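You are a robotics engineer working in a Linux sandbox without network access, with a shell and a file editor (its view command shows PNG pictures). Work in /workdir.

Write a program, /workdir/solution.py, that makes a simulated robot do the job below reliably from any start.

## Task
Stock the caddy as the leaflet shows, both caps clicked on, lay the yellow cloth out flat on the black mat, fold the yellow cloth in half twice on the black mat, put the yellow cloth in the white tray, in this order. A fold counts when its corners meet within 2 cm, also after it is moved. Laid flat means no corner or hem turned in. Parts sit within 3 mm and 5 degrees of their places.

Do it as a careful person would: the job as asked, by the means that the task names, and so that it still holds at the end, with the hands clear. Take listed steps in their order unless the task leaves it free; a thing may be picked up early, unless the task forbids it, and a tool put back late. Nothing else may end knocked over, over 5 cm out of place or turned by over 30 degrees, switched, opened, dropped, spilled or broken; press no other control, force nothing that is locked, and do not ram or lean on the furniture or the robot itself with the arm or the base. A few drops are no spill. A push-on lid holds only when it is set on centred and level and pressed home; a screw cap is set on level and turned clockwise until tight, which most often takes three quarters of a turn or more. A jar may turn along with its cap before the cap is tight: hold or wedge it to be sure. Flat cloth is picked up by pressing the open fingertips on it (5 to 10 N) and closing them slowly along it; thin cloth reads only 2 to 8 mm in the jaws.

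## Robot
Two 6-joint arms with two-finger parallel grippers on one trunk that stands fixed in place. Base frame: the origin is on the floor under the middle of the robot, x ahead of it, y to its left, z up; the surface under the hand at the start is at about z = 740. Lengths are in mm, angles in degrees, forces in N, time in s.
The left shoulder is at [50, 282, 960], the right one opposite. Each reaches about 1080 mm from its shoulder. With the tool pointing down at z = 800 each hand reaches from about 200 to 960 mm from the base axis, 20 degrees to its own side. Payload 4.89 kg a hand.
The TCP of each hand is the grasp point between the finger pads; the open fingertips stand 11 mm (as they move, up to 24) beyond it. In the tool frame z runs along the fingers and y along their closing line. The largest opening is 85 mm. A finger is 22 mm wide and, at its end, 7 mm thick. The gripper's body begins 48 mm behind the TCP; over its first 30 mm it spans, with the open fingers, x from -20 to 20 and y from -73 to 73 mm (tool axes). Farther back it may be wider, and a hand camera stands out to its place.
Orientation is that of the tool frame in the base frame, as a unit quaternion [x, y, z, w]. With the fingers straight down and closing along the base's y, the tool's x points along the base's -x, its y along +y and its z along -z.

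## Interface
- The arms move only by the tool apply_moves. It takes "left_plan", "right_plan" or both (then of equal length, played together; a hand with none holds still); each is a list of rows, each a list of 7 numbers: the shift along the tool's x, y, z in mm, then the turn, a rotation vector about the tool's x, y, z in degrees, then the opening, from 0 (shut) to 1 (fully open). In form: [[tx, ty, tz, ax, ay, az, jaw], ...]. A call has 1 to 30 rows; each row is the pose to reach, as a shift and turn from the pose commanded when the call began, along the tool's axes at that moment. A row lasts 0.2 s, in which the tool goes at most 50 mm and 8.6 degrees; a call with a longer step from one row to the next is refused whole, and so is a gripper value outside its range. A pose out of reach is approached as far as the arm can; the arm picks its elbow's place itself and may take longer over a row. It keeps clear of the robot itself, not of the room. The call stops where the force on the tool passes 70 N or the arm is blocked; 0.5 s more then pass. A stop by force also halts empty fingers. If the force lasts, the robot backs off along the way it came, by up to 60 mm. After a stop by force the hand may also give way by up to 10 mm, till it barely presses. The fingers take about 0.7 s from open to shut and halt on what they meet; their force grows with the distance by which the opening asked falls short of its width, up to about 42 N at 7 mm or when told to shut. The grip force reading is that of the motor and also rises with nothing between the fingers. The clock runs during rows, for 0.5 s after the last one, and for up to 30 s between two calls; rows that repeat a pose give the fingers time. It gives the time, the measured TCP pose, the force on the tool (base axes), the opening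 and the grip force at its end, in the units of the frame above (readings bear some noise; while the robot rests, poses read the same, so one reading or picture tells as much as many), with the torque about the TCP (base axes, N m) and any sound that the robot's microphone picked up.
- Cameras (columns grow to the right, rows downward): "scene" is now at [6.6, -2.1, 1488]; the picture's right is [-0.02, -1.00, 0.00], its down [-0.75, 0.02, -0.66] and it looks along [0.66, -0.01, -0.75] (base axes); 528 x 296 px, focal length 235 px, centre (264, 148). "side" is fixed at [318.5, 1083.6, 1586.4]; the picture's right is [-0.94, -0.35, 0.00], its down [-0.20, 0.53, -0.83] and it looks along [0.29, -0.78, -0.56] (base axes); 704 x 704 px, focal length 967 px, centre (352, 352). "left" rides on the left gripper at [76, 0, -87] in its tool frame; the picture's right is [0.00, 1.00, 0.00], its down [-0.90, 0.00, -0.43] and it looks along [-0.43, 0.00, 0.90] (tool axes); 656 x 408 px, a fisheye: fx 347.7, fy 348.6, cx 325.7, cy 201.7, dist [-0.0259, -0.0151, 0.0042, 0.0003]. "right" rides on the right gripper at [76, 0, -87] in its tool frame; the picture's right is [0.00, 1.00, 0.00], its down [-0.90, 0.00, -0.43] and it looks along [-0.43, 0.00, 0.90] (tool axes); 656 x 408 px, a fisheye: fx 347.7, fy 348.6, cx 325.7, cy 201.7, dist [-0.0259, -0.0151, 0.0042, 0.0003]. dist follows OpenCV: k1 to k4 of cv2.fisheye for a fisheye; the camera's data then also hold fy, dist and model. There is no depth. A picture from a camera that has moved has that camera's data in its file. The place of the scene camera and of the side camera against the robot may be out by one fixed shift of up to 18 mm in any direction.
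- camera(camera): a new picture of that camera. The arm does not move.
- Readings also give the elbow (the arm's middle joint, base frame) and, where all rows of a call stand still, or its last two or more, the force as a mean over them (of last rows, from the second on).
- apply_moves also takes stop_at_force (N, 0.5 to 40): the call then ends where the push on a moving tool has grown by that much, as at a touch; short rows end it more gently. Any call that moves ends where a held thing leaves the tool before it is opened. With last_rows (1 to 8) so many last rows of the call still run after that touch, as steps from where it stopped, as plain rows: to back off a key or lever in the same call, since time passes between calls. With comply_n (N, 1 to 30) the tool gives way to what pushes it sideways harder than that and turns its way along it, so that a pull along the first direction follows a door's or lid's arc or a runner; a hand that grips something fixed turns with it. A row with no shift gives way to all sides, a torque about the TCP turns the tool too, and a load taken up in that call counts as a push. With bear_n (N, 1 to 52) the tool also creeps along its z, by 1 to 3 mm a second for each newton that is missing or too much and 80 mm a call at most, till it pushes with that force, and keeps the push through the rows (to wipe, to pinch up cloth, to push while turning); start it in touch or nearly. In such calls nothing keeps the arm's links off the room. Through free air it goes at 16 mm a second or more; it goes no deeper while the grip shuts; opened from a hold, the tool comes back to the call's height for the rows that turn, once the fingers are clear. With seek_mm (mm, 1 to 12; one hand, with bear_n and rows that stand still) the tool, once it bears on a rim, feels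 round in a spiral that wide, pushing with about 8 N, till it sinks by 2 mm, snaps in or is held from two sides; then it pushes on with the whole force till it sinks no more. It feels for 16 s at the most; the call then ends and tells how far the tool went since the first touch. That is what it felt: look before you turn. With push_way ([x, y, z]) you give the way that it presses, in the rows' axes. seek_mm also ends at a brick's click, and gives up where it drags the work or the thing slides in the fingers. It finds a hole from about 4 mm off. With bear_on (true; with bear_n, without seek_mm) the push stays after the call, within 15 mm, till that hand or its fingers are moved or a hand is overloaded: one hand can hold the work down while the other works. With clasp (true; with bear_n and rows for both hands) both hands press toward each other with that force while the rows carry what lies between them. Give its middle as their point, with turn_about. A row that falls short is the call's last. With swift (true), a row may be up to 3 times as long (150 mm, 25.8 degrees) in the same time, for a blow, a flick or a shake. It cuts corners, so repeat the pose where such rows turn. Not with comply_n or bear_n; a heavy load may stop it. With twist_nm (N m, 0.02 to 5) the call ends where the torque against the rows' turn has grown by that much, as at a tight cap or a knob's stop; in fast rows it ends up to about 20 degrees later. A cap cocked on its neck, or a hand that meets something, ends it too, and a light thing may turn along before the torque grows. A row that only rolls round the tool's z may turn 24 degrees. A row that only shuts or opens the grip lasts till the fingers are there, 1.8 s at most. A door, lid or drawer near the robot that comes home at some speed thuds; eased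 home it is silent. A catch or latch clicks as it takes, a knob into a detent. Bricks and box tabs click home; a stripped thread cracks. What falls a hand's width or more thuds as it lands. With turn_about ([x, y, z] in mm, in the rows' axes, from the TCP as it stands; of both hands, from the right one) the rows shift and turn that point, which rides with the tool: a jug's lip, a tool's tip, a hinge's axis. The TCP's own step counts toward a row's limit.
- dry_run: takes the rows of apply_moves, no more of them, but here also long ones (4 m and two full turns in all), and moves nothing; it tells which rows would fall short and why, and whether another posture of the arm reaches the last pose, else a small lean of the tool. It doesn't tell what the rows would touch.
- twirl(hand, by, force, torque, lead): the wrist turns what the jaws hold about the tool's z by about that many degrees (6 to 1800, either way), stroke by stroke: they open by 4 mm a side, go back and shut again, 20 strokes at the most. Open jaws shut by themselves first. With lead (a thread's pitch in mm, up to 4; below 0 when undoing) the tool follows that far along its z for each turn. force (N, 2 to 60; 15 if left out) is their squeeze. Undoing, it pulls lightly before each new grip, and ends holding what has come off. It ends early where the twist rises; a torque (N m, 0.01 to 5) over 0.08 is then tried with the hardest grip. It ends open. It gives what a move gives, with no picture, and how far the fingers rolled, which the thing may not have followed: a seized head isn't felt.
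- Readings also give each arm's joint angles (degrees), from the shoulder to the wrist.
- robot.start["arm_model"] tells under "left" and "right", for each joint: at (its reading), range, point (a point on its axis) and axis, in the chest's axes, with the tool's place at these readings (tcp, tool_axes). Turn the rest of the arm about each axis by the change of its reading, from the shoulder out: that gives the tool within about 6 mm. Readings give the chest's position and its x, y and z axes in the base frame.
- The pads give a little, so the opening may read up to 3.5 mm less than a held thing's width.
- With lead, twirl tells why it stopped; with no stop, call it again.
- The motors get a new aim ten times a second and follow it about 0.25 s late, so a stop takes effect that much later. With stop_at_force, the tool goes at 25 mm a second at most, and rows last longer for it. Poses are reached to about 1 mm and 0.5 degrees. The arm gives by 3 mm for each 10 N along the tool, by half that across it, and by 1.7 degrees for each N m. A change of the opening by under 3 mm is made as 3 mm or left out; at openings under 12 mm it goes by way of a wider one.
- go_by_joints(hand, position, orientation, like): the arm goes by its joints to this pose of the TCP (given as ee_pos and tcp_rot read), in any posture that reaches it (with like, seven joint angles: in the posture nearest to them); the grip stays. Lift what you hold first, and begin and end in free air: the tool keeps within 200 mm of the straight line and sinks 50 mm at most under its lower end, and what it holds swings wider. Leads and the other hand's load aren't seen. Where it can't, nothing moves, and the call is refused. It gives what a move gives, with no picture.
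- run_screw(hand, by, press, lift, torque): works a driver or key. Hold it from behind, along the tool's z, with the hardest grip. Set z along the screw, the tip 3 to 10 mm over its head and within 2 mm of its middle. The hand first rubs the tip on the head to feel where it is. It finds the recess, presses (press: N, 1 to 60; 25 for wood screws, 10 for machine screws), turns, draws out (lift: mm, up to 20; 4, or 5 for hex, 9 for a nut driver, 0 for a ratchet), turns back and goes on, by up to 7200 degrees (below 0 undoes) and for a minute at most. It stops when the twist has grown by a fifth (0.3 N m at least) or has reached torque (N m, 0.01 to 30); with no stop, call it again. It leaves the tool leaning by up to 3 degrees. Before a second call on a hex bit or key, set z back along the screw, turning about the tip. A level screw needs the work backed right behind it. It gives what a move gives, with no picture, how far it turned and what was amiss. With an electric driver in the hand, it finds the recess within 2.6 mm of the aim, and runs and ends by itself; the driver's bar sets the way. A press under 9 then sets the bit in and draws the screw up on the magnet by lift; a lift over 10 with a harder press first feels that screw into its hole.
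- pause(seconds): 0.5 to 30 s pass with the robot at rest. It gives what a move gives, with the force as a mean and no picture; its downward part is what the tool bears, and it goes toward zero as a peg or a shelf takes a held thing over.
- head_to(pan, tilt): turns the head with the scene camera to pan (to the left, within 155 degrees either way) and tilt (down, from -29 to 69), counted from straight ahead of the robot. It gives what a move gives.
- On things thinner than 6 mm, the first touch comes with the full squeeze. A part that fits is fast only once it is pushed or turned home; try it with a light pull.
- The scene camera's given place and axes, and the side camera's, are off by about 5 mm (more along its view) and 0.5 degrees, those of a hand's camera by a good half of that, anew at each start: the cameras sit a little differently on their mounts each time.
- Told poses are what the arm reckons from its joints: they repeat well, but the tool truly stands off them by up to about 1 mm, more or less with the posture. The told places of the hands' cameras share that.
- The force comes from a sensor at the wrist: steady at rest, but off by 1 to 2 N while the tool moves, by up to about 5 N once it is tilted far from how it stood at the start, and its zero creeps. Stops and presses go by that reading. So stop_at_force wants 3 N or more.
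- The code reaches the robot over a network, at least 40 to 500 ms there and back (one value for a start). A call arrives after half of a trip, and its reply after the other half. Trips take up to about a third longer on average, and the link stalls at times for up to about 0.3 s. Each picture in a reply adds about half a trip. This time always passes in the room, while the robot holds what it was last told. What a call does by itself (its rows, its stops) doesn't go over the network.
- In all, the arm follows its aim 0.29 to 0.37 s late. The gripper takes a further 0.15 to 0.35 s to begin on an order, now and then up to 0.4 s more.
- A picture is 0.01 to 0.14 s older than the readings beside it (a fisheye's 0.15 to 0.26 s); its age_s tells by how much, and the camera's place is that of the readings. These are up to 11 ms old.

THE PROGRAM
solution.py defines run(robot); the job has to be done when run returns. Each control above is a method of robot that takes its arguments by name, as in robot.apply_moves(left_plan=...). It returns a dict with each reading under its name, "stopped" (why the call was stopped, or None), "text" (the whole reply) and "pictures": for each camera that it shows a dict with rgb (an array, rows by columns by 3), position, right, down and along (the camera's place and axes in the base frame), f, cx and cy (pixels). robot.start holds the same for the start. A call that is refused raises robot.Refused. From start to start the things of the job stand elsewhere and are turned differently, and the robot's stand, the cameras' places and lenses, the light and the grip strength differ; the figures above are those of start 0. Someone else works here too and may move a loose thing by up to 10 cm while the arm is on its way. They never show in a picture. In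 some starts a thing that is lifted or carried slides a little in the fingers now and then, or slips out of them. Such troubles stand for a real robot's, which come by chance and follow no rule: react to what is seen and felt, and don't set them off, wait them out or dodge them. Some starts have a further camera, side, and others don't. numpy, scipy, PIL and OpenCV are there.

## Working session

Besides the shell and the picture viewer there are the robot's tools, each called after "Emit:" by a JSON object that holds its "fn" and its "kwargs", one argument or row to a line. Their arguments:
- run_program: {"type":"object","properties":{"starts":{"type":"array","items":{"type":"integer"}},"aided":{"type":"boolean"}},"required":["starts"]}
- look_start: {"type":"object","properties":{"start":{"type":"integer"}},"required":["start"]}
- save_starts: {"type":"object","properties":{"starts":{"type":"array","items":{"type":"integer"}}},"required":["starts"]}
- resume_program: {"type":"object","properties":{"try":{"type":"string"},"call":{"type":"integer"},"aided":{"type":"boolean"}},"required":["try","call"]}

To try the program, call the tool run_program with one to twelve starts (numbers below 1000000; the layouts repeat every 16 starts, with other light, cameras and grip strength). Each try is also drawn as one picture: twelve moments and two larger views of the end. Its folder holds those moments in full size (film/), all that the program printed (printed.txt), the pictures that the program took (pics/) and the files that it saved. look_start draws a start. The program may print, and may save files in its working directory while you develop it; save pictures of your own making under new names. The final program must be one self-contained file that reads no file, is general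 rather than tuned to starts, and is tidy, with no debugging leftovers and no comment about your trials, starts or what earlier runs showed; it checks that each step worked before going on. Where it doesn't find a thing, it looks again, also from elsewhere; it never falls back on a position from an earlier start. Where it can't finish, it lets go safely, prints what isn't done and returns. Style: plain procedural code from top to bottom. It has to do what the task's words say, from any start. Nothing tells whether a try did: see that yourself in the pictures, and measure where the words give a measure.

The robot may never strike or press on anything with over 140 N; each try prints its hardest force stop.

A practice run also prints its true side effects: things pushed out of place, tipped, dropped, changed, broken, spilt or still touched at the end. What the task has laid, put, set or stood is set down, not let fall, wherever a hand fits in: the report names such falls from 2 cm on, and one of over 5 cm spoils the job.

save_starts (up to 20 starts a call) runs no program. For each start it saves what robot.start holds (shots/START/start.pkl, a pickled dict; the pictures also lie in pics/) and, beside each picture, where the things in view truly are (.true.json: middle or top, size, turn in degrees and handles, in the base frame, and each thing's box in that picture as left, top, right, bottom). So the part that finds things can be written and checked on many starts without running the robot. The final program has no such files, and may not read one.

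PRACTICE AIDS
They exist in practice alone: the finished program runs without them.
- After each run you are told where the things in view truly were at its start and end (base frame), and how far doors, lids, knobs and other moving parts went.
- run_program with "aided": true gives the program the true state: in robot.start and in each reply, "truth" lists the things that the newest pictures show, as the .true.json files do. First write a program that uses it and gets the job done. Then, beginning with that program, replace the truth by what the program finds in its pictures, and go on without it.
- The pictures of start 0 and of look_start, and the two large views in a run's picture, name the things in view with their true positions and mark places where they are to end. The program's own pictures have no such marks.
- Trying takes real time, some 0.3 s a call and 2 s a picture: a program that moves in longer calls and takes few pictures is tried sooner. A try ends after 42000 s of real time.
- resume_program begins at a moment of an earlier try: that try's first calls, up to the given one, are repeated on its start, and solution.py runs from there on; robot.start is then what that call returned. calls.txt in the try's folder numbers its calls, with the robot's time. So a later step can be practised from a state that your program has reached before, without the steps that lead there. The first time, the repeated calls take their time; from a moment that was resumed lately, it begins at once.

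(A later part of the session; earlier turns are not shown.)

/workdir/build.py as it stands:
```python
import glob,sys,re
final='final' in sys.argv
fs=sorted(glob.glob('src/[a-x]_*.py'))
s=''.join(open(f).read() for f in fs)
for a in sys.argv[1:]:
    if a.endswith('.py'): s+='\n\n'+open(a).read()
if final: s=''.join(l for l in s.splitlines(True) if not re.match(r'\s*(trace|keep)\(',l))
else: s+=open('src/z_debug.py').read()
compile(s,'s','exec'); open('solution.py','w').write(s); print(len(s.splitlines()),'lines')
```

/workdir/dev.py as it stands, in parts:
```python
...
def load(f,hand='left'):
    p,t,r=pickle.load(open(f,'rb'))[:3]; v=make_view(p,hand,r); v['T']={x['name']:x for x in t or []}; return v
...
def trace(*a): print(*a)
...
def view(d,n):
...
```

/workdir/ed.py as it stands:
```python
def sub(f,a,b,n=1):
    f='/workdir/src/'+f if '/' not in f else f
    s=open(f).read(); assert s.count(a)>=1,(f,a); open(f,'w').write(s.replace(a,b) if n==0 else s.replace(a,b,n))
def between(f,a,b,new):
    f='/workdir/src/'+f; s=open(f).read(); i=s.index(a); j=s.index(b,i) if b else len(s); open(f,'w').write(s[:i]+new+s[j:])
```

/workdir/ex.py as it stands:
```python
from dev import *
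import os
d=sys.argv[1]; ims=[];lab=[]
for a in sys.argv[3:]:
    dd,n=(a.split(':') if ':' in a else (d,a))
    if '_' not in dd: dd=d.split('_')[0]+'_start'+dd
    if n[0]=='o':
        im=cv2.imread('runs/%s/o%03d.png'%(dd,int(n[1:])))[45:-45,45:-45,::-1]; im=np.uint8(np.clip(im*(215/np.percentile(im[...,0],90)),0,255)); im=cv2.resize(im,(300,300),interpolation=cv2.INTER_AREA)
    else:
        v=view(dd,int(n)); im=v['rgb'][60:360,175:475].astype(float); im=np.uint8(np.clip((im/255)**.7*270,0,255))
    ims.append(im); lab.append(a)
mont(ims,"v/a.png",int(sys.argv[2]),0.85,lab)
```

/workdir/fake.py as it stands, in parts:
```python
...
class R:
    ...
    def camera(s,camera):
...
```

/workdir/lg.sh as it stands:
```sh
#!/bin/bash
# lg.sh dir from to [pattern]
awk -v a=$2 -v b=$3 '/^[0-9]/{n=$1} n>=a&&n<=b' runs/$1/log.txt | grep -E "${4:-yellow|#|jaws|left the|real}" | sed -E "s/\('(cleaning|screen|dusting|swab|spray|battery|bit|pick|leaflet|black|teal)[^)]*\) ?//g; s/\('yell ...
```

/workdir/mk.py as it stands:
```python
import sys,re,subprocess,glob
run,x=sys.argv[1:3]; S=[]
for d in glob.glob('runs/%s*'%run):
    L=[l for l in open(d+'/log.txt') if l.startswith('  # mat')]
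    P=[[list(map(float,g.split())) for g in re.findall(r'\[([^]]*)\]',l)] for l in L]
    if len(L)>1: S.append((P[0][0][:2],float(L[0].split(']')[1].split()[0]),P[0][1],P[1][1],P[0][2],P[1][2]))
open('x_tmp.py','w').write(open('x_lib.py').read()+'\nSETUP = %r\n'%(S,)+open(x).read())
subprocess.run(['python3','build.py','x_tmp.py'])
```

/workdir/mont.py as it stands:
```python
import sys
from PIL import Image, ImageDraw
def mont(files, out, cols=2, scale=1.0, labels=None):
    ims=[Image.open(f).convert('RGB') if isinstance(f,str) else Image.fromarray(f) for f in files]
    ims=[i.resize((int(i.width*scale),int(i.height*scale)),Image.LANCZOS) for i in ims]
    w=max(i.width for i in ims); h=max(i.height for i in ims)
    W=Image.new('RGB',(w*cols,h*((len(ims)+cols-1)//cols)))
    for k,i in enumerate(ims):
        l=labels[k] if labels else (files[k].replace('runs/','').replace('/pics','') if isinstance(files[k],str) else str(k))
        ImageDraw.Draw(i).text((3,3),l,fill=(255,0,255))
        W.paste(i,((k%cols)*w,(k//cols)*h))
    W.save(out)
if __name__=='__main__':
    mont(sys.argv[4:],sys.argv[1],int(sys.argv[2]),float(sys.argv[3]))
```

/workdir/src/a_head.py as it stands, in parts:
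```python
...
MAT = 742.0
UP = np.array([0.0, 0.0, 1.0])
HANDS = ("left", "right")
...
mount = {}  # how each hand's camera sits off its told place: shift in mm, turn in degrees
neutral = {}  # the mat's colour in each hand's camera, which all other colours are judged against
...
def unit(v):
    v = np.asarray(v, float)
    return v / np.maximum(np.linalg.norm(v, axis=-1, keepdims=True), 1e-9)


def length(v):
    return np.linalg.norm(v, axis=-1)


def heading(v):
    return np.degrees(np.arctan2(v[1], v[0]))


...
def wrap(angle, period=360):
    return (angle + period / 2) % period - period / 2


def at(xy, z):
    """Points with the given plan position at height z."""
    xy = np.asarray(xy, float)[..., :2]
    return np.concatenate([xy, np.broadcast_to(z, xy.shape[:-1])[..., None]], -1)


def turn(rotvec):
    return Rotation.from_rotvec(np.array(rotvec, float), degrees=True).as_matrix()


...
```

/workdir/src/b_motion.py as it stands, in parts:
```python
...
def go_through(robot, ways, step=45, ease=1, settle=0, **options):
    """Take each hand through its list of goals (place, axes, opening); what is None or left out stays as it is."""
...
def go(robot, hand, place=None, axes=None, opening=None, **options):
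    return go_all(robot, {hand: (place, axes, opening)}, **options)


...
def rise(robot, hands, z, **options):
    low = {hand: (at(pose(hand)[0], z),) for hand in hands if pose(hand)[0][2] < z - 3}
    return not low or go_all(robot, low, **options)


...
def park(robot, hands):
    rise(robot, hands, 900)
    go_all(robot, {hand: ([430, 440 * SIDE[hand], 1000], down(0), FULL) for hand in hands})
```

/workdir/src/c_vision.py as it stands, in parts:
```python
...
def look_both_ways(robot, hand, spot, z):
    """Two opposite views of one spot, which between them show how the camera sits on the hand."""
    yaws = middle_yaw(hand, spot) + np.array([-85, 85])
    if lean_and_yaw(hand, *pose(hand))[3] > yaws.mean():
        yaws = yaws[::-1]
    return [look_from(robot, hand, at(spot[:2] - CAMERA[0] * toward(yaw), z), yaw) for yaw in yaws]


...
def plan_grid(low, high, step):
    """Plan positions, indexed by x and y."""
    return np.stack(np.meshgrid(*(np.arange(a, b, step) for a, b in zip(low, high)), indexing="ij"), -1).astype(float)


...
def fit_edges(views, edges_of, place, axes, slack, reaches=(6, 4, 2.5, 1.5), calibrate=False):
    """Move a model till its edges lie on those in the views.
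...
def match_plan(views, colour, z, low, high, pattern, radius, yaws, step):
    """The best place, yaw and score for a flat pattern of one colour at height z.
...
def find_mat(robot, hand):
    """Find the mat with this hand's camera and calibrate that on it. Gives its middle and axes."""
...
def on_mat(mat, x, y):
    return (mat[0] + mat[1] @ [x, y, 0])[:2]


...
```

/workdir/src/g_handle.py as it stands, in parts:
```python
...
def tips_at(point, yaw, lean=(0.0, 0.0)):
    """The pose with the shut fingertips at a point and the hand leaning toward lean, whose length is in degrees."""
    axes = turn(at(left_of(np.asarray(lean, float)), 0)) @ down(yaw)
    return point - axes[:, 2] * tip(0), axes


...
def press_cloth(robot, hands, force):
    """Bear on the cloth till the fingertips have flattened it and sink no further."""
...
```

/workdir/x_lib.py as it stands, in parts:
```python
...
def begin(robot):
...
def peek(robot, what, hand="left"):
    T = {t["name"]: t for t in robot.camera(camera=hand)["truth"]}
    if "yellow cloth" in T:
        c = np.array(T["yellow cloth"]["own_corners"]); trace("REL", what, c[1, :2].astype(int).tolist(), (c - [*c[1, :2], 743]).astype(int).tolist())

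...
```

```bash
cd /workdir && ./lg.sh 116_start264 313 323 'edge|faces' | cut -c1-135; echo; ./lg.sh 116_start265 380 391 '^[0-9]+ [a-z]' | cut -c1-150; echo; for s in 280 264; do grep -E "left the tool|thud|# (set|pressed|inspected)" runs/116_start$s/log.txt | head -24 | cut -c1-60 | tr '\n' ';' | sed 's/  */ /g'; echo; done; python3 ex.py 116_start264 6 o300 o313 318 321 o333 o366 263:o262 263:o295 263:317 263:320 263:o332 263:o374
```

```text
  # edge [21.1  21.84] -58.70 (-70,5)
314 take_by_faces/go_through 19 t665 4s l [341,152,800] F[1,0,0] w80.4 g0 r [369,-109,801] F[1,-1,1] w80.4 g0  
315 CAM right take_side/take_by_faces
318 CAM right take_side/take_by_faces [[645,-92,743],[367,-118,722],[337,171,716],[605,199,743]],0.95,751.0)
319 take_side/take_by_faces 17 t676 25s l [339,149,769] F[0,0,0] w9.6 g0 r [365,-108,769] F[1,-1,1] w12.8 g4  
320 take_side/take_by_faces 5 t678 10s l [333,148,766] F[0,1,1] w2.9 g8 r [360,-109,766] F[0,-1,1] w10.3 g27  
321 CAM right take_side/take_by_faces [[638,-91,743],[360,-113,759],[341,171,752],[591,201,743]],0.94,766.0)

380 carry/go_through 19 t774 40s l [450,-403,781] F[1,-1,7] w4.3 g25 r [450,-506,778] F[0,1,1] w4.3 g24  
381 put_away/jaws 1 t776 19s l [450,-403,782] F[1,-2,1] w36.4 g0 r [450,-506,778] F[0,1,0] w36.4 g0  
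382 put_away/go_through 12 t777 7s l [430,-403,783] F[1,-1,1] w36.0 g0 r [427,-506,787] F[0,1,0] w36.4 g0   left hand out of reach,approached as fa
383 rise/go_through 6 t778 1s l [430,-403,789] F[1,-1,1] w36.0 g0 r [427,-506,807] F[0,0,0] w36.4 g0   left hand out of reach,approached as fa
384 rise/go_through 6 t779 1s l [430,-403,796] F[1,-2,1] w36.0 g0 r [427,-506,822] F[-1,0,0] w36.4 g0   left hand out of reach,approached as fa
385 rise/go_through 6 t781 1s l [430,-403,821] F[1,-1,1] w36.0 g0 r [427,-506,848] F[0,1,0] w36.4 g0   left hand out of reach,approached as fa
386 rise/go_through 2 t782 1s l [430,-402,899] F[1,-1,1] w36.0 g0  
387 park/go_through 19 t786 3s l [430,439,998] F[-1,0,0] w85.1 g0  
388 rise/go_through 2 t788 1s r [427,-506,899] F[-1,1,-1] w36.4 g0  
389 see_cloth/go_through 17 t792 3s r [457,-141,1076] F[0,0,0] w36.4 g0  
391 see_cloth/go_through 6 t794 1s r [625,-155,1082] F[-1,0,0] w36.4 g0  

 # set spray 1.19 None [ 0.12 0.08 -0. ];49 put_in/go_through 11 t114 2s l [544.2, 436.3, 923.4] F[0,; # inspected brush 0.71 [507.04 444.62 750.49] [ 0.81 -0.59; # inspected brush 0.77 [570.04 93.72 752.86] [-0.65 -0.76; # inspected brush 0.66 [530.28 48.7 740.09] [ 0. -0. 1.; # set brush 1.09 None [-0.14 -0.11 0.01]; # set tube 26.05 None [ 0.68 -0.04 0.01]; # set tube 1.23 None [-0.13 0.26 -0.02]; # set white cap 2.02 None [-0.33 -0.36 0.02]; # set red top 12.94 None [ 0.51 -0.76 0.05]; # set red top 12.89 None [ 0.04 0.45 -0.03]; # set red top 12.70 None [ 0.21 0.26 -0.02]; # set red top 12.71 None [ 0.47 0.27 -0.01]; # set red top 12.86 None [-0.62 -0.22 0.01]; # set red top 12.95 None [ 1.16 -0.37 0.03]; # set red top 13.11 None [-0.41 0.76 -0.05]; # set red top 12.86 None [-1. -0.96 0.05]; # set red top 13.02 None [ 1.64 1.04 -0.05]; # set red top 12.76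 None [-0.69 0.95 -0.07]; # set red top 13.18 None [ 1.44 -1.19 0.09]; # set red top 12.59 None [ 1.2 1.48 -0.09]; # set red top 4.44 None [-1.26 -0.67 0.03];388 rise/go_through 8 t991 6s l [376.3, 130.0, 805.0] F[0, -;425 rise/go_through 7 t1076 9s l [387.9, 14.3, 811.7] F[1, 0;
 # set spray 1.28 None [-0.26 0.32 -0.02]; # set brush 1.06 None [ 0.43 0.46 -0.03]; # set tube 25.60 None [0.35 0.01 0. ]; # set tube 0.88 None [-0.37 -0.05 0. ]; # set white cap 11.95 None [ 0.15 0.2 -0.01]; # set white cap 2.01 None [-0.53 -0.14 0.01]; # inspected red top 0.80 [752.62 474.52 739.77] [-0. 0. ; # set red top 10.47 None [-0.48 0.21 -0.02]; # set red top 1.93 None [ 1.3 0.21 -0. ];307 rise/go_through 7 t650 9s l [376.8, 122.7, 811.9] F[0, 0;340 rise/go_through 7 t717 7s l [387.8, 14.5, 812.4] F[0, 0,;
```

View /workdir/v/a.png

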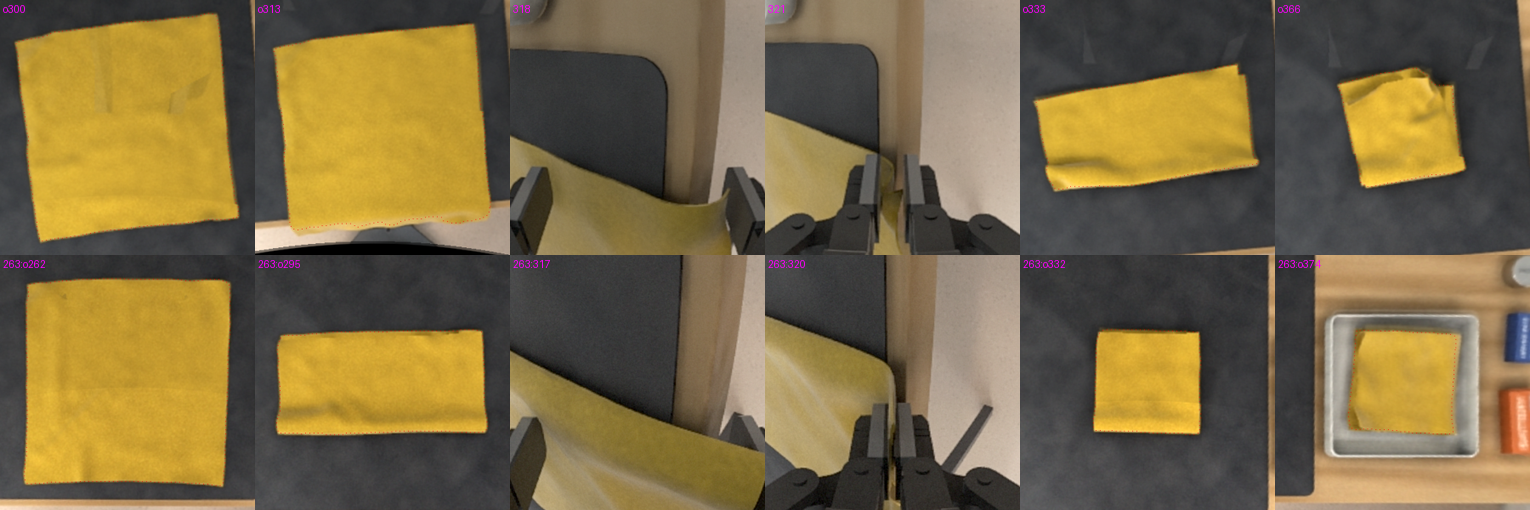

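```bash
cd /workdir && ./lg.sh 116_start264 300 318 'yellow|tow/|rise|faces' | cut -c1-130; cat > t26.py <<'E'
import glob,re,sys,numpy as np
# movement of the far corners between measuring, scooping and shutting
for d in sorted(sum([glob.glob('runs/%s*'%a) for a in sys.argv[1:]],[])):
    s=int(d.split('start')[1])%16; yaw=np.radians([-1,2,-4,7,4,3,-7,0,6,2,2,0,3,0,-7,6][s]); a=np.array([np.cos(yaw),np.sin(yaw),0])
    out=[];pre=None;c=None
    for l in open(d+'/log.txt'):
        m=re.search(r"'yellow cloth', (\[\[.*?\]\])",l)
        if m: c=np.array(eval(m[1]),float)
        if '# edge' in l: pre=c; o=np.argsort(c@a); k=0
        if 'CAM right take_side' in l:
            k+=1
            if k==1: out.append('|')
            out.append('%.0f/z%d'%(((c-pre)@a)[o[2:]].mean(),c[o[:2],2].min()-743))
    print(d[14:],*out)
E
python3 t26.py 115 116
```

```text
304 tow/press_cloth 9 t644 14s l [520,135,760] F[-3,1,10] w67.6 g3 r [545,-62,760] F[-3,-1,10] w67.2 g2  
305 tow/press_cloth 4 t645 11s l [520,135,760] F[-2,1,10] w67.6 g2 r [545,-62,760] F[-3,-1,10] w67.2 g2  
306 tow/go_through 12 t649 26s l [378,121,760] F[4,0,10] w67.6 g3 r [399,-76,760] F[4,0,11] w67.6 g3  
307 rise/go_through 7 t650 9s l [376,122,811] F[0,0,0] w66.5 g0 r [398,-77,811] F[-1,0,0] w66.5 g0 row 3 (left hand): the held thi
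308 rise/go_through 5 t652 2s l [376,122,900] F[0,0,0] w66.5 g0 r [398,-77,900] F[-1,0,0] w66.5 g0  
311 CAM right stand_back/see_cloth [[645,-92,743],[358,-120,723],[328,169,716],[605,199,743]],0.96,751.0)
314 take_by_faces/go_through 19 t665 4s l [341,152,800] F[1,0,0] w80.4 g0 r [369,-109,801] F[1,-1,1] w80.4 g0  
315 CAM right take_side/take_by_faces
318 CAM right take_side/take_by_faces [[645,-92,743],[367,-118,722],[337,171,716],[605,199,743]],0.95,751.0)
241 | 0/z-7 0/z-7 -4/z23 | 0/z-16 0/z-18 -2/z25 | 0/z-9 0/z-9 4/z21
242 | 0/z-12 0/z-12 -6/z22 | 0/z-5 0/z-5 -1/z23 | 0/z-3 0/z-3 2/z20
243 | 0/z-14 0/z-14 -5/z21 | 0/z-7 0/z-7 -0/z23 | 0/z-10 -0/z-10 3/z20
244 | 0/z-6 0/z-6 -6/z20 | 0/z-14 0/z-14 -1/z24 | 0/z-6 0/z-6 5/z24
246 | 0/z-5 0/z-5 -4/z21 | 0/z-17 0/z-17 -5/z8 | 0/z-7 0/z-7 4/z21
247 | 0/z-8 0/z-8 -5/z13 | 0/z-15 0/z-15 -8/z19
249
250 | 0/z-8 0/z-8 -6/z21 | 0/z-7 0/z-7 0/z21 | 0/z-8 0/z-8 3/z22
252 | 0/z-9 0/z-9 -1/z15 | 0/z-9 0/z-9 -3/z21 | 0/z0 0/z0 4/z23
253
254 | 0/z-17 0/z-18 -7/z20 | 0/z-8 0/z-8 -0/z26 | 0/z-3 0/z-3 4/z23
255 | 0/z-11 0/z-11 -6/z20 | 0/z-15 0/z-15 -3/z22 | 0/z-6 0/z-6 1/z17
247 | 0/z-13 0/z-14 -5/z21 | 0/z-16 0/z-16 -1/z23 | 0/z-3 0/z-3 2/z22
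253 | 0/z-11 0/z-11 -6/z18 | 0/z-7 0/z-7 -2/z21 | 0/z-5 0/z-5 4/z21
256 | 0/z-18 0/z-18 -3/z21 | 0/z-7 0/z-7 -2/z21 | 0/z-3 0/z-3 3/z23
261 | 0/z-13 0/z-14 -7/z20 | 0/z-5 0/z-5 -4/z22 | 0/z-4 0/z-4 2/z28
262 | 0/z-14 0/z-14 -4/z23 | 0/z-2 0/z-2 -1/z22 | 0/z-13 -0/z-11 1/z23
263 | 0/z-8 0/z-8 -4/z21 | 0/z-11 0/z-11 -5/z19 | 0/z2 0/z2 2/z19
264 | 0/z-27 0/z-27 -10/z9 | 0/z-25 0/z-27 -12/z8
265 | 0/z-8 0/z-9 -5/z20 | 0/z-12 0/z-12 -3/z20 | 0/z-2 0/z-2 2/z25
267 | 0/z-7 0/z-7 -6/z22 | 0/z-9 0/z-8 -2/z21 | 0/z0 0/z0 4/z24
269 | 0/z-7 0/z-7 -3/z21 | 0/z-16 0/z-15 -2/z23 | 0/z-5 0/z-5 6/z21
277 | 0/z-7 0/z-7 -5/z22 | 0/z-13 0/z-13 -2/z24 | 0/z-2 -0/z-2 4/z26
280 | 0/z-13 0/z-13 -4/z22 | 0/z-12 0/z-12 -3/z20 | 0/z-2 0/z-2 4/z25
```

```bash
cd /workdir && for d in runs/116_start264 runs/116_start280 runs/116_start263 runs/116_start277; do grep -E "# (mat|calib)" $d/log.txt | sed 's/  */ /g'; done; python3 - <<'E'
import glob,re,numpy as np,pickle
rows=[]
for d in sorted(glob.glob('/workdir/runs/0[78][78]_*')+glob.glob('/workdir/runs/11[56]*')):
    L=[l for l in open(d+'/log.txt') if l.startswith('  # mat')]
    if len(L)<2: continue
    T=None
    for f in sorted(glob.glob(d+'/0*_left.pkl'))[:2]:
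        for t in pickle.load(open(f,'rb'))[1] or []:
            if t['name']=='black mat': T=t
    o=[]
    for l in L:
        P=[list(map(float,g.split())) for g in re.findall(r'\[([^]]*)\]',l)]; yaw,met=map(float,l.split(']')[1].split('[')[0].split())
        o+=[np.hypot(*(np.array(P[0][:2])-T['top'][:2])),(yaw-T['yaw']+45)%90-45,met]
    rows.append((d[14:],np.round(o,2)))
A=np.array([r[1] for r in rows]); print(len(A),np.percentile(np.abs(A),[5,50,95],axis=0).round(2))
for n,o in rows:
    if max(o[0],o[3])>2.5 or max(abs(o[1]),abs(o[4]))>0.8 or min(o[2],o[5])<0.55: print(n,o)
E
```

```text
 # mat left 0.70 [594.76 106.11 742. ] 6.00 0.85 [ 3.07 -1.6 4.45 0.27 -0.42 0.45] [-0.04 -0.02 3.79]
 # calibrated [663.56 371.39 772.5 ] -174.69 [-3.87 -0.4 0. ] 0.95 [ 2.13 -0.18 4.04 0.47 -0.11 -0.18]
 # mat right 0.60 [605.87 97.38 742.01] 4.96 0.63 [ 7.24 5.07 9.08 0.84 -0.04 -0.9 ] [-0.04 -0. 3.88]
 # mat left 0.65 [594.95 104.34 742. ] 5.83 0.85 [ 2.58 -5.67 6.68 -0.01 -0.09 0.22] [-0.11 0.01 3.95]
 # calibrated [664.32 370.2 772.51] -174.53 [-3.71 -0.44 0. ] 0.98 [ 2.44 -3.88 6.68 0.29 -0.01 -0.09]
 # mat right 0.69 [594.79 104.18 742. ] 5.77 0.94 [-0.26 -1.14 -3.01 -0.18 -0.16 -0. ] [ 0.03 -0.01 4. ]
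 # mat left 0.85 [696.42 -37.17 742. ] -0.08 0.99 [-0.11 -1.13 3.81 0.11 -0. 0.08] [-0.05 -0.01 3.89]
 # calibrated [762.15 355.57 772.49] -176.55 [-0.29 -0.12 0. ] 0.98 [-0.37 -0.44 5.45 0.31 0.16 -0.16]
 # mat right 0.83 [695.86 -37.03 742. ] -0.12 0.99 [-2.05 -0.79 -1.49 0.01 -0.12 -0.34] [-0.01 -0.01 3.95]
 # mat left 0.81 [654.14 117.65 742. ] 3.60 0.99 [ 2. -0.01 0.48 0.42 0. -0.18] [-0.1 -0.01 3.98]
 # calibrated [637.44 446.81 772.45] -90.49 [-0.02 -0.23 0. ] 0.98 [ 2.87 0.2 1.98 0.53 -0.26 0.01]
 # mat right 0.76 [653.25 117.09 742.01] 3.56 0.99 [-1.8 1.9 -4.59 0.02 -0.04 0.15] [-0.09 -0.02 4.09]
47 [[0.3  0.03 0.86 0.28 0.03 0.92]
 [1.   0.19 0.98 0.84 0.23 0.98]
 [1.78 0.56 1.   1.61 0.56 1.  ]]
116_start264 [ 1.14  0.    0.85 13.27 -1.04  0.63]
```

```bash
cd /workdir && cat > t27.py <<'E'
import sys,re,time
from dev import *
for d in sys.argv[1:]:
  for hand in HANDS:
    ns=[int(l.split()[0]) for l in open('runs/%s/log.txt'%d) if re.match(r'\d+ CAM %s find_mat'%hand,l)]
    views=[view(d,n) for n in ns]; T=views[0]['T']['black mat']; mount[hand]=np.zeros(6)
    middle,yaw,score=match_plan(views[:-2],"black",MAT,(200,-500),(1100,500),mat_pattern,360,range(-30,31,2),5)
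    print(d,hand,'guess',middle-T['top'][:2],wrap(yaw-T['yaw'],90))
    slack=[10,10,.05,.05,.05,3]
    for off in ((0,0),(-10,0),(10,0),(0,10),(0,-10)):
        mount[hand]=np.zeros(6); t=time.time()
        *mat,met=fit_edges(views[:-2],mat_edges,at(middle+off,MAT),turn(UP*yaw),slack,(9,6,4,2.5,1.5),True); a=(mat[0][:2]-T['top'][:2],round(met,2))
        *mat,met=fit_edges(views,mat_edges,*mat,slack,(6,4,2.5,1.5),True)
        print('  ',off,*a,mat[0][:2]-T['top'][:2],round(met,2),mount[hand],'%.1fs'%(time.time()-t))
E
python3 t27.py 116_start264
```

```text
116_start264 left guess [0. 5.] 0.0
   (0, 0) [0.53 1.67] 0.92 [-0.24  1.11] 0.85 [ 3.07 -1.6   4.45  0.27 -0.42  0.45] 0.2s
   (-10, 0) [0.52 1.61] 0.92 [-0.29  1.07] 0.85 [ 3.   -1.64  4.49  0.26 -0.41  0.44] 0.2s
   (10, 0) [0.58 1.67] 0.92 [-0.28  1.08] 0.85 [ 3.01 -1.58  4.44  0.27 -0.41  0.44] 0.2s
   (0, 10) [0.51 1.65] 0.93 [-0.28  1.08] 0.85 [ 2.99 -1.62  4.46  0.27 -0.41  0.44] 0.2s
   (0, -10) [0.55 1.61] 0.93 [-0.26  1.09] 0.85 [ 3.03 -1.63  4.44  0.27 -0.41  0.45] 0.2s
116_start264 right guess [ 5. -5.] 2.0
   (0, 0) [ 8.32 -5.84] 0.8 [10.87 -7.62] 0.63 [ 7.24  5.07  9.08  0.84 -0.04 -0.9 ] 0.2s
   (-10, 0) [ 8.24 -5.82] 0.79 [10.8  -7.61] 0.62 [ 7.19  5.09  9.07  0.85 -0.04 -0.89] 0.2s
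   (10, 0) [-0.52 -2.92] 0.32 [-2.75 -5.05] 0.3 [-6.51  7.32  0.45  0.49  0.34  0.43] 0.3s
   (0, 10) [0.8  0.18] 0.91 [-0.03 -0.01] 0.93 [-1.95  2.87  9.1  -0.14  0.03  0.06] 0.2s
   (0, -10) [ -2.19 -11.37] 0.65 [ -0.49 -11.18] 0.68 [-11.83   6.86   1.08   0.31   1.19   0.02] 0.3s
```

```bash
cd /workdir && python3 - <<'E'
from ed import *
between('c_vision.py','    slack = [10, 10, 0.05, 0.05, 0.05, 3]','def on_mat','''    close = look_both_ways(robot, hand, on_mat((at(middle, MAT), turn(UP * yaw)), -185, 205 * side), 980)
    # Other edges run close beside the mat's, so the fit begins from many guesses.
    slack, fits = [10, 10, 0.05, 0.05, 0.05, 3], []
    for off in plan_grid((-9, -9), (10, 10), 9).reshape(-1, 2):
        for askew in (-1.5, 0, 1.5):
            mount[hand] = np.zeros(6)
            *mat, _ = fit_edges(views, mat_edges, at(middle + off, MAT), turn(UP * (yaw + askew)), slack, (9, 6, 4, 2.5, 1.5), True)
            *mat, met = fit_edges(views + close, mat_edges, *mat, slack, (6, 4, 2.5, 1.5), True)
            fits.append((met, mat, mount[hand]))
    met, mat, mount[hand] = max(fits, key=lambda fit: fit[0])
    trace("mat", hand, score, mat[0], heading(mat[1][:, 0]), met, mount[hand], neutral[hand])
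    return mat


''')
E
cat > t27.py <<'E'
import sys,re,time,glob
import dev
from dev import *
dev.trace=lambda *a: out.append('%s met %.2f mount %.0f'%(a[1][0],a[5],np.abs(a[6][:3]).max()))
for d in sorted(sum([glob.glob('runs/%s*'%a) for a in sys.argv[1:]],[])):
  d=d[5:]; out=[]
  for hand in HANDS:
    ns=[int(l.split()[0]) for l in open('runs/%s/log.txt'%d) if re.match(r'\d+ CAM %s find_mat'%hand,l)]
    views=[view(d,n) for n in ns]; T=views[0]['T']['black mat']; mount[hand]=np.zeros(6); it=iter(views)
    dev.look_from=lambda *a: next(it)
    t=time.time(); m=find_mat(None,hand); out.append('err %.1f %.1f'%(length(m[0][:2]-T['top'][:2]),wrap(heading(m[1][:,0])-T['yaw'],90)))
  print(d[9:],*out,'%.0fs'%(time.time()-t))
E
python3 t27.py 116; python3 t23.py fold2 115 116 | grep -E ":(246|255|247|263|253|269|280|241)" | cut -c1-200 | sed 's/far .* near/near/'
```

```text
247 l met 0.99 mount 3 err 1.0 -0.2 r met 0.98 mount 4 err 0.9 -0.2 6s
253 l met 0.99 mount 2 err 1.1 -0.4 r met 0.99 mount 4 err 0.8 -0.4 6s
256 l met 0.96 mount 12 err 0.4 -0.4 r met 0.99 mount 4 err 0.9 -0.4 5s
261 l met 0.99 mount 3 err 0.3 0.5 r met 1.00 mount 2 err 0.8 0.6 5s
262 l met 0.92 mount 3 err 1.0 0.1 r met 0.96 mount 4 err 0.9 0.1 6s
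263 l met 0.99 mount 4 err 0.6 -0.1 r met 0.99 mount 2 err 1.1 -0.1 6s
264 l met 0.86 mount 4 err 1.2 -0.0 r met 0.93 mount 9 err 0.1 -0.1 7s
265 l met 0.87 mount 2 err 1.6 -0.0 r met 0.92 mount 1 err 0.3 -0.3 5s
267 l met 0.92 mount 3 err 0.7 0.6 r met 0.97 mount 5 err 0.8 0.4 6s
269 l met 0.99 mount 3 err 1.8 -0.5 r met 0.99 mount 2 err 1.0 -0.4 5s
277 l met 0.99 mount 2 err 0.7 0.6 r met 0.99 mount 5 err 0.7 0.6 6s
280 l met 0.85 mount 7 err 0.7 -0.2 r met 0.94 mount 3 err 0.9 -0.2 5s
115:241 over [20,19] droop [[-19,13,-16],[-18,20,-7]] jaws [[-13,12,19],[-14,15,22]] land [[29,17],[32,21]] near [[9,-8,9],[12,-4,3]] max 15
115:246 over [20,21] droop [[-14,16,-17],[-16,20,-7]] jaws [[-2,14,1],[-14,12,21]] land [[18,15],[30,19]] near [[-8,-8,18],[5,-4,4]] max 21
115:255 over [19,22] droop [[-9,11,-15],[-17,14,-6]] jaws [[-11,9,15],[-13,12,20]] land [[24,12],[32,16]] near [[3,-12,16],[11,-8,9]] max 20
116:247 over [20,20] droop [[-14,20,-16],[-20,16,-3]] jaws [[-10,16,16],[-10,13,18]] land [[21,20],[28,18]] near [[-4,0,17],[4,-2,4]] max 17
116:253 over [21,24] droop [[-17,17,-7],[-16,16,-3]] jaws [[-11,16,15],[-10,15,16]] land [[23,19],[27,18]] near [[-2,0,9],[2,0,3]] max 10
116:263 over [18,22] droop [[-13,19,-11],[-17,12,-9]] jaws [[-10,17,12],[-11,9,16]] land [[25,16],[29,13]] near [[4,-5,20],[8,-8,8]] max 21
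116:269 over [19,23] droop [[-12,21,-16],[-19,15,-9]] jaws [[-12,18,16],[-14,12,21]] land [[25,21],[33,15]] near [[-1,3,10],[7,-3,6]] max 11
116:280 over [20,21] droop [[-12,20,-12],[-17,17,-9]] jaws [[-9,18,14],[-11,14,18]] land [[25,23],[28,19]] near [[1,5,10],[4,1,6]] max 11
```

```bash
cd /workdir && for d in 116_start263 115_start255 115_start246; do echo $d; awk '/^[0-9]/{n=$1; if($0~/anywhere.jaws/)print n,"grab",$7,$8,$9,$13} /TRUE/{sub(/  # TRUE/,n); sub(/CENTRE.*/,""); print}' runs/$d/log.txt | sed 's/, /,/g'; done; python3 ex.py 116_start263 6 115_start255:o253 115_start255:o307 115_start255:312 115_start255:315 115_start255:320 115_start255:o327 116_start247:o384 116_start247:o430 116_start247:435 116_start247:438 116_start247:443 116_start247:o450 2>&1 | tail -1
```

```text
116_start263
159 [[873,-345,741],[982,-318,742],[879,-392,774],[778,-367,741]] 0.23 801.00 
163 grab [808.5,-333.3,775.2] w0.0
166 grab [808.1,-333.1,787.2] w48.0
171 grab [823.2,-323.0,775.8] w2.0
180 [[610,-203,743],[716,-78,743],[862,-246,788],[769,-7,743]] 0.39 801.00 
186 [[589,-104,743],[710,-22,744],[840,-244,783],[697,-67,751]] 0.38 798.00 
210 [[778,55,827],[619,-113,748],[689,-209,743],[739,-91,743]] 0.38 827.00 
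235 [[857,-15,756],[740,-241,824],[529,-130,743],[727,75,743]] 0.72 824.00 
262 [[782,-242,743],[487,-231,745],[490,55,744],[779,53,743]] 0.98 754.00 
275 [[728,-241,743],[433,-230,735],[436,55,735],[724,53,743]] 0.99 755.00 
295 [[729,-238,743],[729,-236,749],[716,56,744],[723,55,743]] 0.51 761.00 
312 [[734,-44,743],[730,-43,748],[440,-34,734],[444,-27,732]] 0.51 755.00 
332 [[728,-38,743],[725,-38,748],[735,-46,751],[731,-43,763]] 0.27 763.00 
351 [[450,44,739],[448,41,745],[451,47,748],[445,41,761]] 0.27 764.00 
374 [[563,-336,745],[564,-339,749],[570,-331,750],[565,-340,764]] 0.27 770.00 
115_start255
152 [[864,-262,742],[975,-243,742],[850,-294,756],[776,-287,741]] 0.19 812.00 
156 grab [807.3,-258.9,775.9] w2.8
165 [[536,1,773],[643,15,743],[832,-35,792],[717,13,743]] 0.37 800.00 
171 [[467,-29,743],[566,89,743],[765,-41,796],[606,116,761]] 0.37 802.00 
178 [[541,133,743],[600,-47,743],[833,-35,791],[675,-95,743]] 0.50 801.00 
202 [[661,204,818],[506,18,743],[719,-117,777],[558,-21,743]] 0.49 818.00 
226 [[786,118,743],[663,-119,825],[416,-73,751],[508,189,743]] 0.94 825.00 
253 [[783,-100,743],[489,-127,743],[455,159,749],[745,188,743]] 0.99 753.00 
270 [[651,-119,743],[359,-135,732],[331,150,745],[622,171,743]] 0.99 751.00 
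290 [[651,-117,743],[650,-117,747],[613,173,745],[612,175,743]] 0.50 757.00 
307 [[635,79,743],[634,79,747],[344,54,737],[353,52,728]] 0.51 754.00 
327 [[630,81,743],[630,80,747],[642,74,752],[634,69,759]] 0.26 761.00 
346 [[342,132,737],[341,130,745],[345,140,752],[346,129,759]] 0.26 761.00 
369 [[501,-237,745],[502,-238,749],[505,-228,752],[508,-238,762]] 0.26 762.00 
115_start246
151 [[744,-405,741],[828,-366,744],[693,-391,748],[647,-396,742]] 0.20 819.00 
155 grab [687.0,-406.3,775.4] w2.0
164 [[530,-139,753],[480,-39,743],[607,-57,744],[717,-171,800]] 0.55 805.00 
188 [[424,-31,743],[650,104,821],[501,-76,743],[560,-170,744]] 0.55 821.00 
212 [[578,-211,820],[700,26,746],[535,148,743],[358,-88,743]] 0.87 820.00 
243 [[413,-182,746],[705,-226,747],[741,68,743],[447,103,749]] 1.00 749.00 
260 [[274,-164,738],[566,-210,747],[602,84,743],[307,117,741]] 1.00 747.00 
280 [[562,-210,744],[563,-209,743],[598,85,743],[603,78,744]] 0.50 760.00 
297 [[591,-4,745],[590,-4,743],[306,27,726],[304,31,736]] 0.51 754.00 
317 [[588,0,744],[585,2,743],[578,-6,761],[591,-4,747]] 0.27 761.00 
336 [[314,113,737],[311,111,736],[314,103,757],[316,116,743]] 0.27 759.00 
359 [[386,-281,745],[384,-284,745],[389,-287,758],[389,-278,750]] 0.27 765.00 
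```

View /workdir/v/a.png

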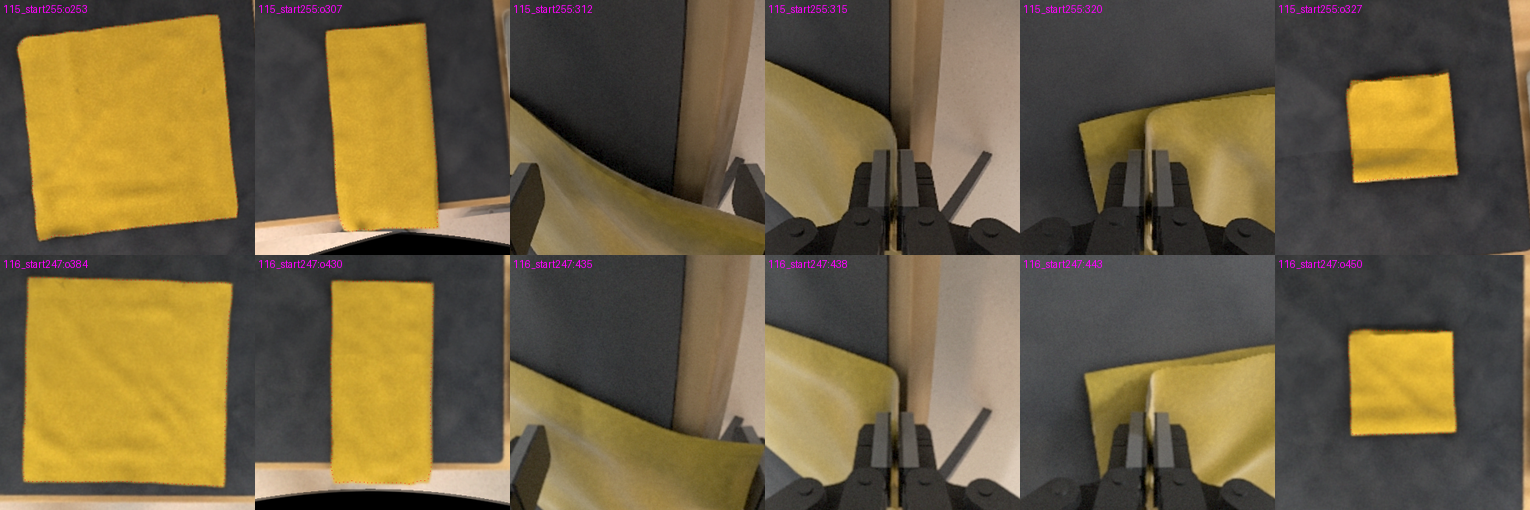

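```bash
cd /workdir && cat > x_e7.py <<'E'
def run(robot):
    room = begin(robot)
    T = {t["name"]: t for t in robot.camera(camera="right")["truth"]}["yellow cloth"]
    c = np.array(T["own_corners"]); corner = c[c[:, 2].argsort()[:3], :2].mean(0); out = unit(corner - np.array(T["centre"])[:2])
    park(robot, ["right"]); yaw = heading(out) - 90
    P = lambda d, z: (*tips_at(at(corner + d * out, MAT + z), yaw), 0)
    go(robot, "left", *P(-40, 80)); peek(robot, "before")
    go_through(robot, {"left": [P(-40, 11), P(8, 11), P(12, 60)]}, step=8); peek(robot, "swept")
    go_through(robot, {"left": [P(-40, 60), P(-40, 11), P(-12, 9)]}, step=8); press_cloth(robot, ["left"], 8); peek(robot, "pressed")
    rise(robot, ["left"], 830, step=10); peek(robot, "after")
    go_through(robot, {"left": [P(-40, 60), P(-40, 11), P(-3, 9)]}, step=8); press_cloth(robot, ["left"], 20); peek(robot, "pressed")
    rise(robot, ["left"], 830, step=10); peek(robot, "after")
E
python3 mk.py 116 x_e7.py
```

```text
1864 lines
```

Emit:
{"fn": "resume_program", "kwargs": {
  "try": "116_start263",
  "call": 332,
  "aided": true
}}

```text
start 263: the program ran to its end; ended at 687 s after 19 calls; force stops 0; side effects: none; picture: runs/117_start263/film.png
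truly, at the start (base frame, mm): cleaning caddy middle [762.0, 356.0, 756.0], turned -176.0 degrees; screen spray middle [602.0, 297.0, 792.0], turned -162.0 degrees; dusting brush middle [596.0, 376.0, 787.0], turned -50.0 degrees; swab tube middle [529.0, 302.0, 773.0], turned -17.0 degrees; spray cap middle [476.0, 247.0, 754.0], turned -140.0 degrees; swab tube top middle [539.0, 361.0, 750.0], turned 76.0 degrees; yellow cloth middle [883.0, -337.0, 763.0], its own corners [[873.0, -345.0, 741.0], [982.0, -318.0, 742.0], [879.0, -392.0, 774.0], [778.0, -367.0, 741.0]], 23% lying open; black mat top [697.0, -37.0, 742.0], turned -90.0 degrees; white tray top [626.0, -402.0, 744.0], turned -90.0 degrees; white tray middle [626.0, -402.0, 752.0], turned -90.0 degrees; bit packet middle [696.0, -582.0, 748.0], turned -4.0 degrees; pick tin middle [791.0, -583.0, 748.0], turned -90.0 degrees; battery packet middle [576.0, -582.0, 748.0], turned 3.0 degrees; teal kit box inner wall middle [670.0, -706.0, 741.0], turned to -0.0 degrees (shut 90.0, open 0.0); teal kit box wall top middle [670.0, -735.0, 741.0], turned to -0.0 degrees (shut 90.0, open 0.0); teal kit box front wall middle [670.0, -764.0, 741.0], turned to -0.0 degrees (shut 90.0, open 0.0)
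truly, at the end (base frame, mm): cleaning caddy middle [762.0, 356.0, 756.0], turned -176.0 degrees; screen spray middle [809.0, 359.0, 797.0], turned -121.0 degrees; dusting brush middle [760.0, 355.0, 793.0], turned -50.0 degrees; swab tube middle [716.0, 352.0, 779.0], turned -18.0 degrees; spray cap middle [809.0, 359.0, 840.0], turned -139.0 degrees; swab tube top middle [716.0, 352.0, 813.0], turned 77.0 degrees; yellow cloth middle [661.0, -109.0, 747.0], its own corners [[728.0, -39.0, 743.0], [725.0, -38.0, 748.0], [735.0, -46.0, 750.0], [731.0, -42.0, 761.0]], 27% lying open; black mat top [697.0, -37.0, 742.0], turned -90.0 degrees; white tray top [626.0, -402.0, 744.0], turned -90.0 degrees; leaflet middle [1052.0, 12.0, 873.0], turned -90.0 degrees; battery packet middle [576.0, -582.0, 748.0], turned 3.0 degrees; white tray middle [626.0, -402.0, 752.0], turned -90.0 degrees; bit packet middle [696.0, -582.0, 748.0], turned -4.0 degrees; teal kit box right front ear middle [542.0, -764.0, 741.0], turned to -0.0 degrees (shut 90.0, open 0.0); teal kit box inner wall middle [670.0, -706.0, 741.0], turned to -0.0 degrees (shut 90.0, open 0.0)
truly, parts that move: teal kit box inner wall turns from 90 (shut) to 0 (open) degrees: -0 at the start, -0 to -0 on the way, -0 at the end; teal kit box wall top turns from 90 (shut) to 0 (open) degrees: -0 at the start, -0 to -0 on the way, -0 at the end; teal kit box front wall turns from 90 (shut) to 0 (open) degrees: -0 at the start, -0 to -0 on the way, -0 at the end; teal kit box right front ear turns from 90 (shut) to 0 (open) degrees: -0 at the start, -0 to -0 on the way, -0 at the end
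```

```bash
cd /workdir; grep REL runs/$(ls runs | tail -1)/log.txt; grep CAM runs/$(ls runs | tail -1)/log.txt | cut -c1-12 | tr '\n' ' '
```

```text
  # REL before [725, -38] [[3, 0, 0], [0, 0, 5], [10, -8, 8], [6, -5, 20]]
  # REL swept [725, -38] [[3, 0, 0], [0, 0, 5], [10, -8, 8], [6, -5, 20]]
  # REL pressed [725, -38] [[3, -1, -1], [0, 0, 0], [10, -8, 1], [8, -2, 2]]
  # REL after [725, -38] [[3, -1, 0], [0, 0, 5], [10, -8, 7], [6, -4, 18]]
  # REL pressed [725, -38] [[3, -1, -1], [0, 0, 0], [10, -8, 0], [7, -2, 0]]
  # REL after [725, -38] [[3, -1, 0], [0, 0, 5], [10, -8, 7], [6, -4, 18]]
1 CAM scene  2 CAM right  5 CAM left p 7 CAM left p 11 CAM left  13 CAM left  17 CAM left  19 CAM left  
```

```bash
cd /workdir; ls; wc -l src/*.py; cat build.py; cat mk.py; cat fs.sh
```

```text
M17.pkl
build.py
ch.py
crop.py
cs.sh
cz.py
dev.py
e.sh
ed.py
ex.py
fake.py
fs.sh
hp.py
kin.py
lg.sh
lib0.py
lst.py
m0.npy
mk.py
mont.py
oc.py
om.py
pics
pk.py
pst.py
rs.sh
runs
setv.sh
sh.sh
shots
solution.py
src
src_old1
src_old2
src_old3
src_old4
src_old5
src_old6
src_old7
src_old8
start0
summ.py
sv.py
t1.py
t10.py
t11.py
t12.py
t13.py
t14.py
t15.py
t16.py
t17.py
t18.py
t19.py
t2.py
t20.py
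t21.py
t22.py
t23.py
t24.py
t25.py
t26.py
t27.py
t3.py
t4.py
t5.py
t6.py
t7.py
t8.py
t9.py
top.py
tr.py
v
x_cloth.py
x_drop.py
x_e1.py
x_e2.py
x_e3.py
x_e4.py
x_e5.py
x_e6.py
x_e7.py
x_edge.py
x_flip.py
x_lib.py
x_mid.py
x_p2.py
x_tmp.py
  100 src/a_head.py
   79 src/b_motion.py
  280 src/c_vision.py
  152 src/d_parts.py
  348 src/e_caddy.py
  133 src/f_outline.py
  150 src/g_handle.py
  143 src/h_edge.py
  232 src/i_spread.py
  111 src/j_fold.py
   36 src/x_main.py
   54 src/z_debug.py
 1818 total
import glob,sys,re
final='final' in sys.argv
fs=sorted(glob.glob('src/[a-x]_*.py'))
s=''.join(open(f).read() for f in fs)
for a in sys.argv[1:]:
    if a.endswith('.py'): s+='\n\n'+open(a).read()
if final: s=''.join(l for l in s.splitlines(True) if not re.match(r'\s*(trace|keep)\(',l))
else: s+=open('src/z_debug.py').read()
compile(s,'s','exec'); open('solution.py','w').write(s); print(len(s.splitlines()),'lines')
import sys,re,subprocess,glob
run,x=sys.argv[1:3]; S=[]
for d in glob.glob('runs/%s*'%run):
    L=[l for l in open(d+'/log.txt') if l.startswith('  # mat')]
    P=[[list(map(float,g.split())) for g in re.findall(r'\[([^]]*)\]',l)] for l in L]
    if len(L)>1: S.append((P[0][0][:2],float(L[0].split(']')[1].split()[0]),P[0][1],P[1][1],P[0][2],P[1][2]))
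open('x_tmp.py','w').write(open('x_lib.py').read()+'\nSETUP = %r\n'%(S,)+open(x).read())
subprocess.run(['python3','build.py','x_tmp.py'])
#!/bin/bash
R=$(ls runs | tail -$1 | cut -c1-3 | sort -u)
python3 t23.py fold1 $R; python3 t23.py fold2 $R; for r in $R; do python3 summ.py $r; done
```

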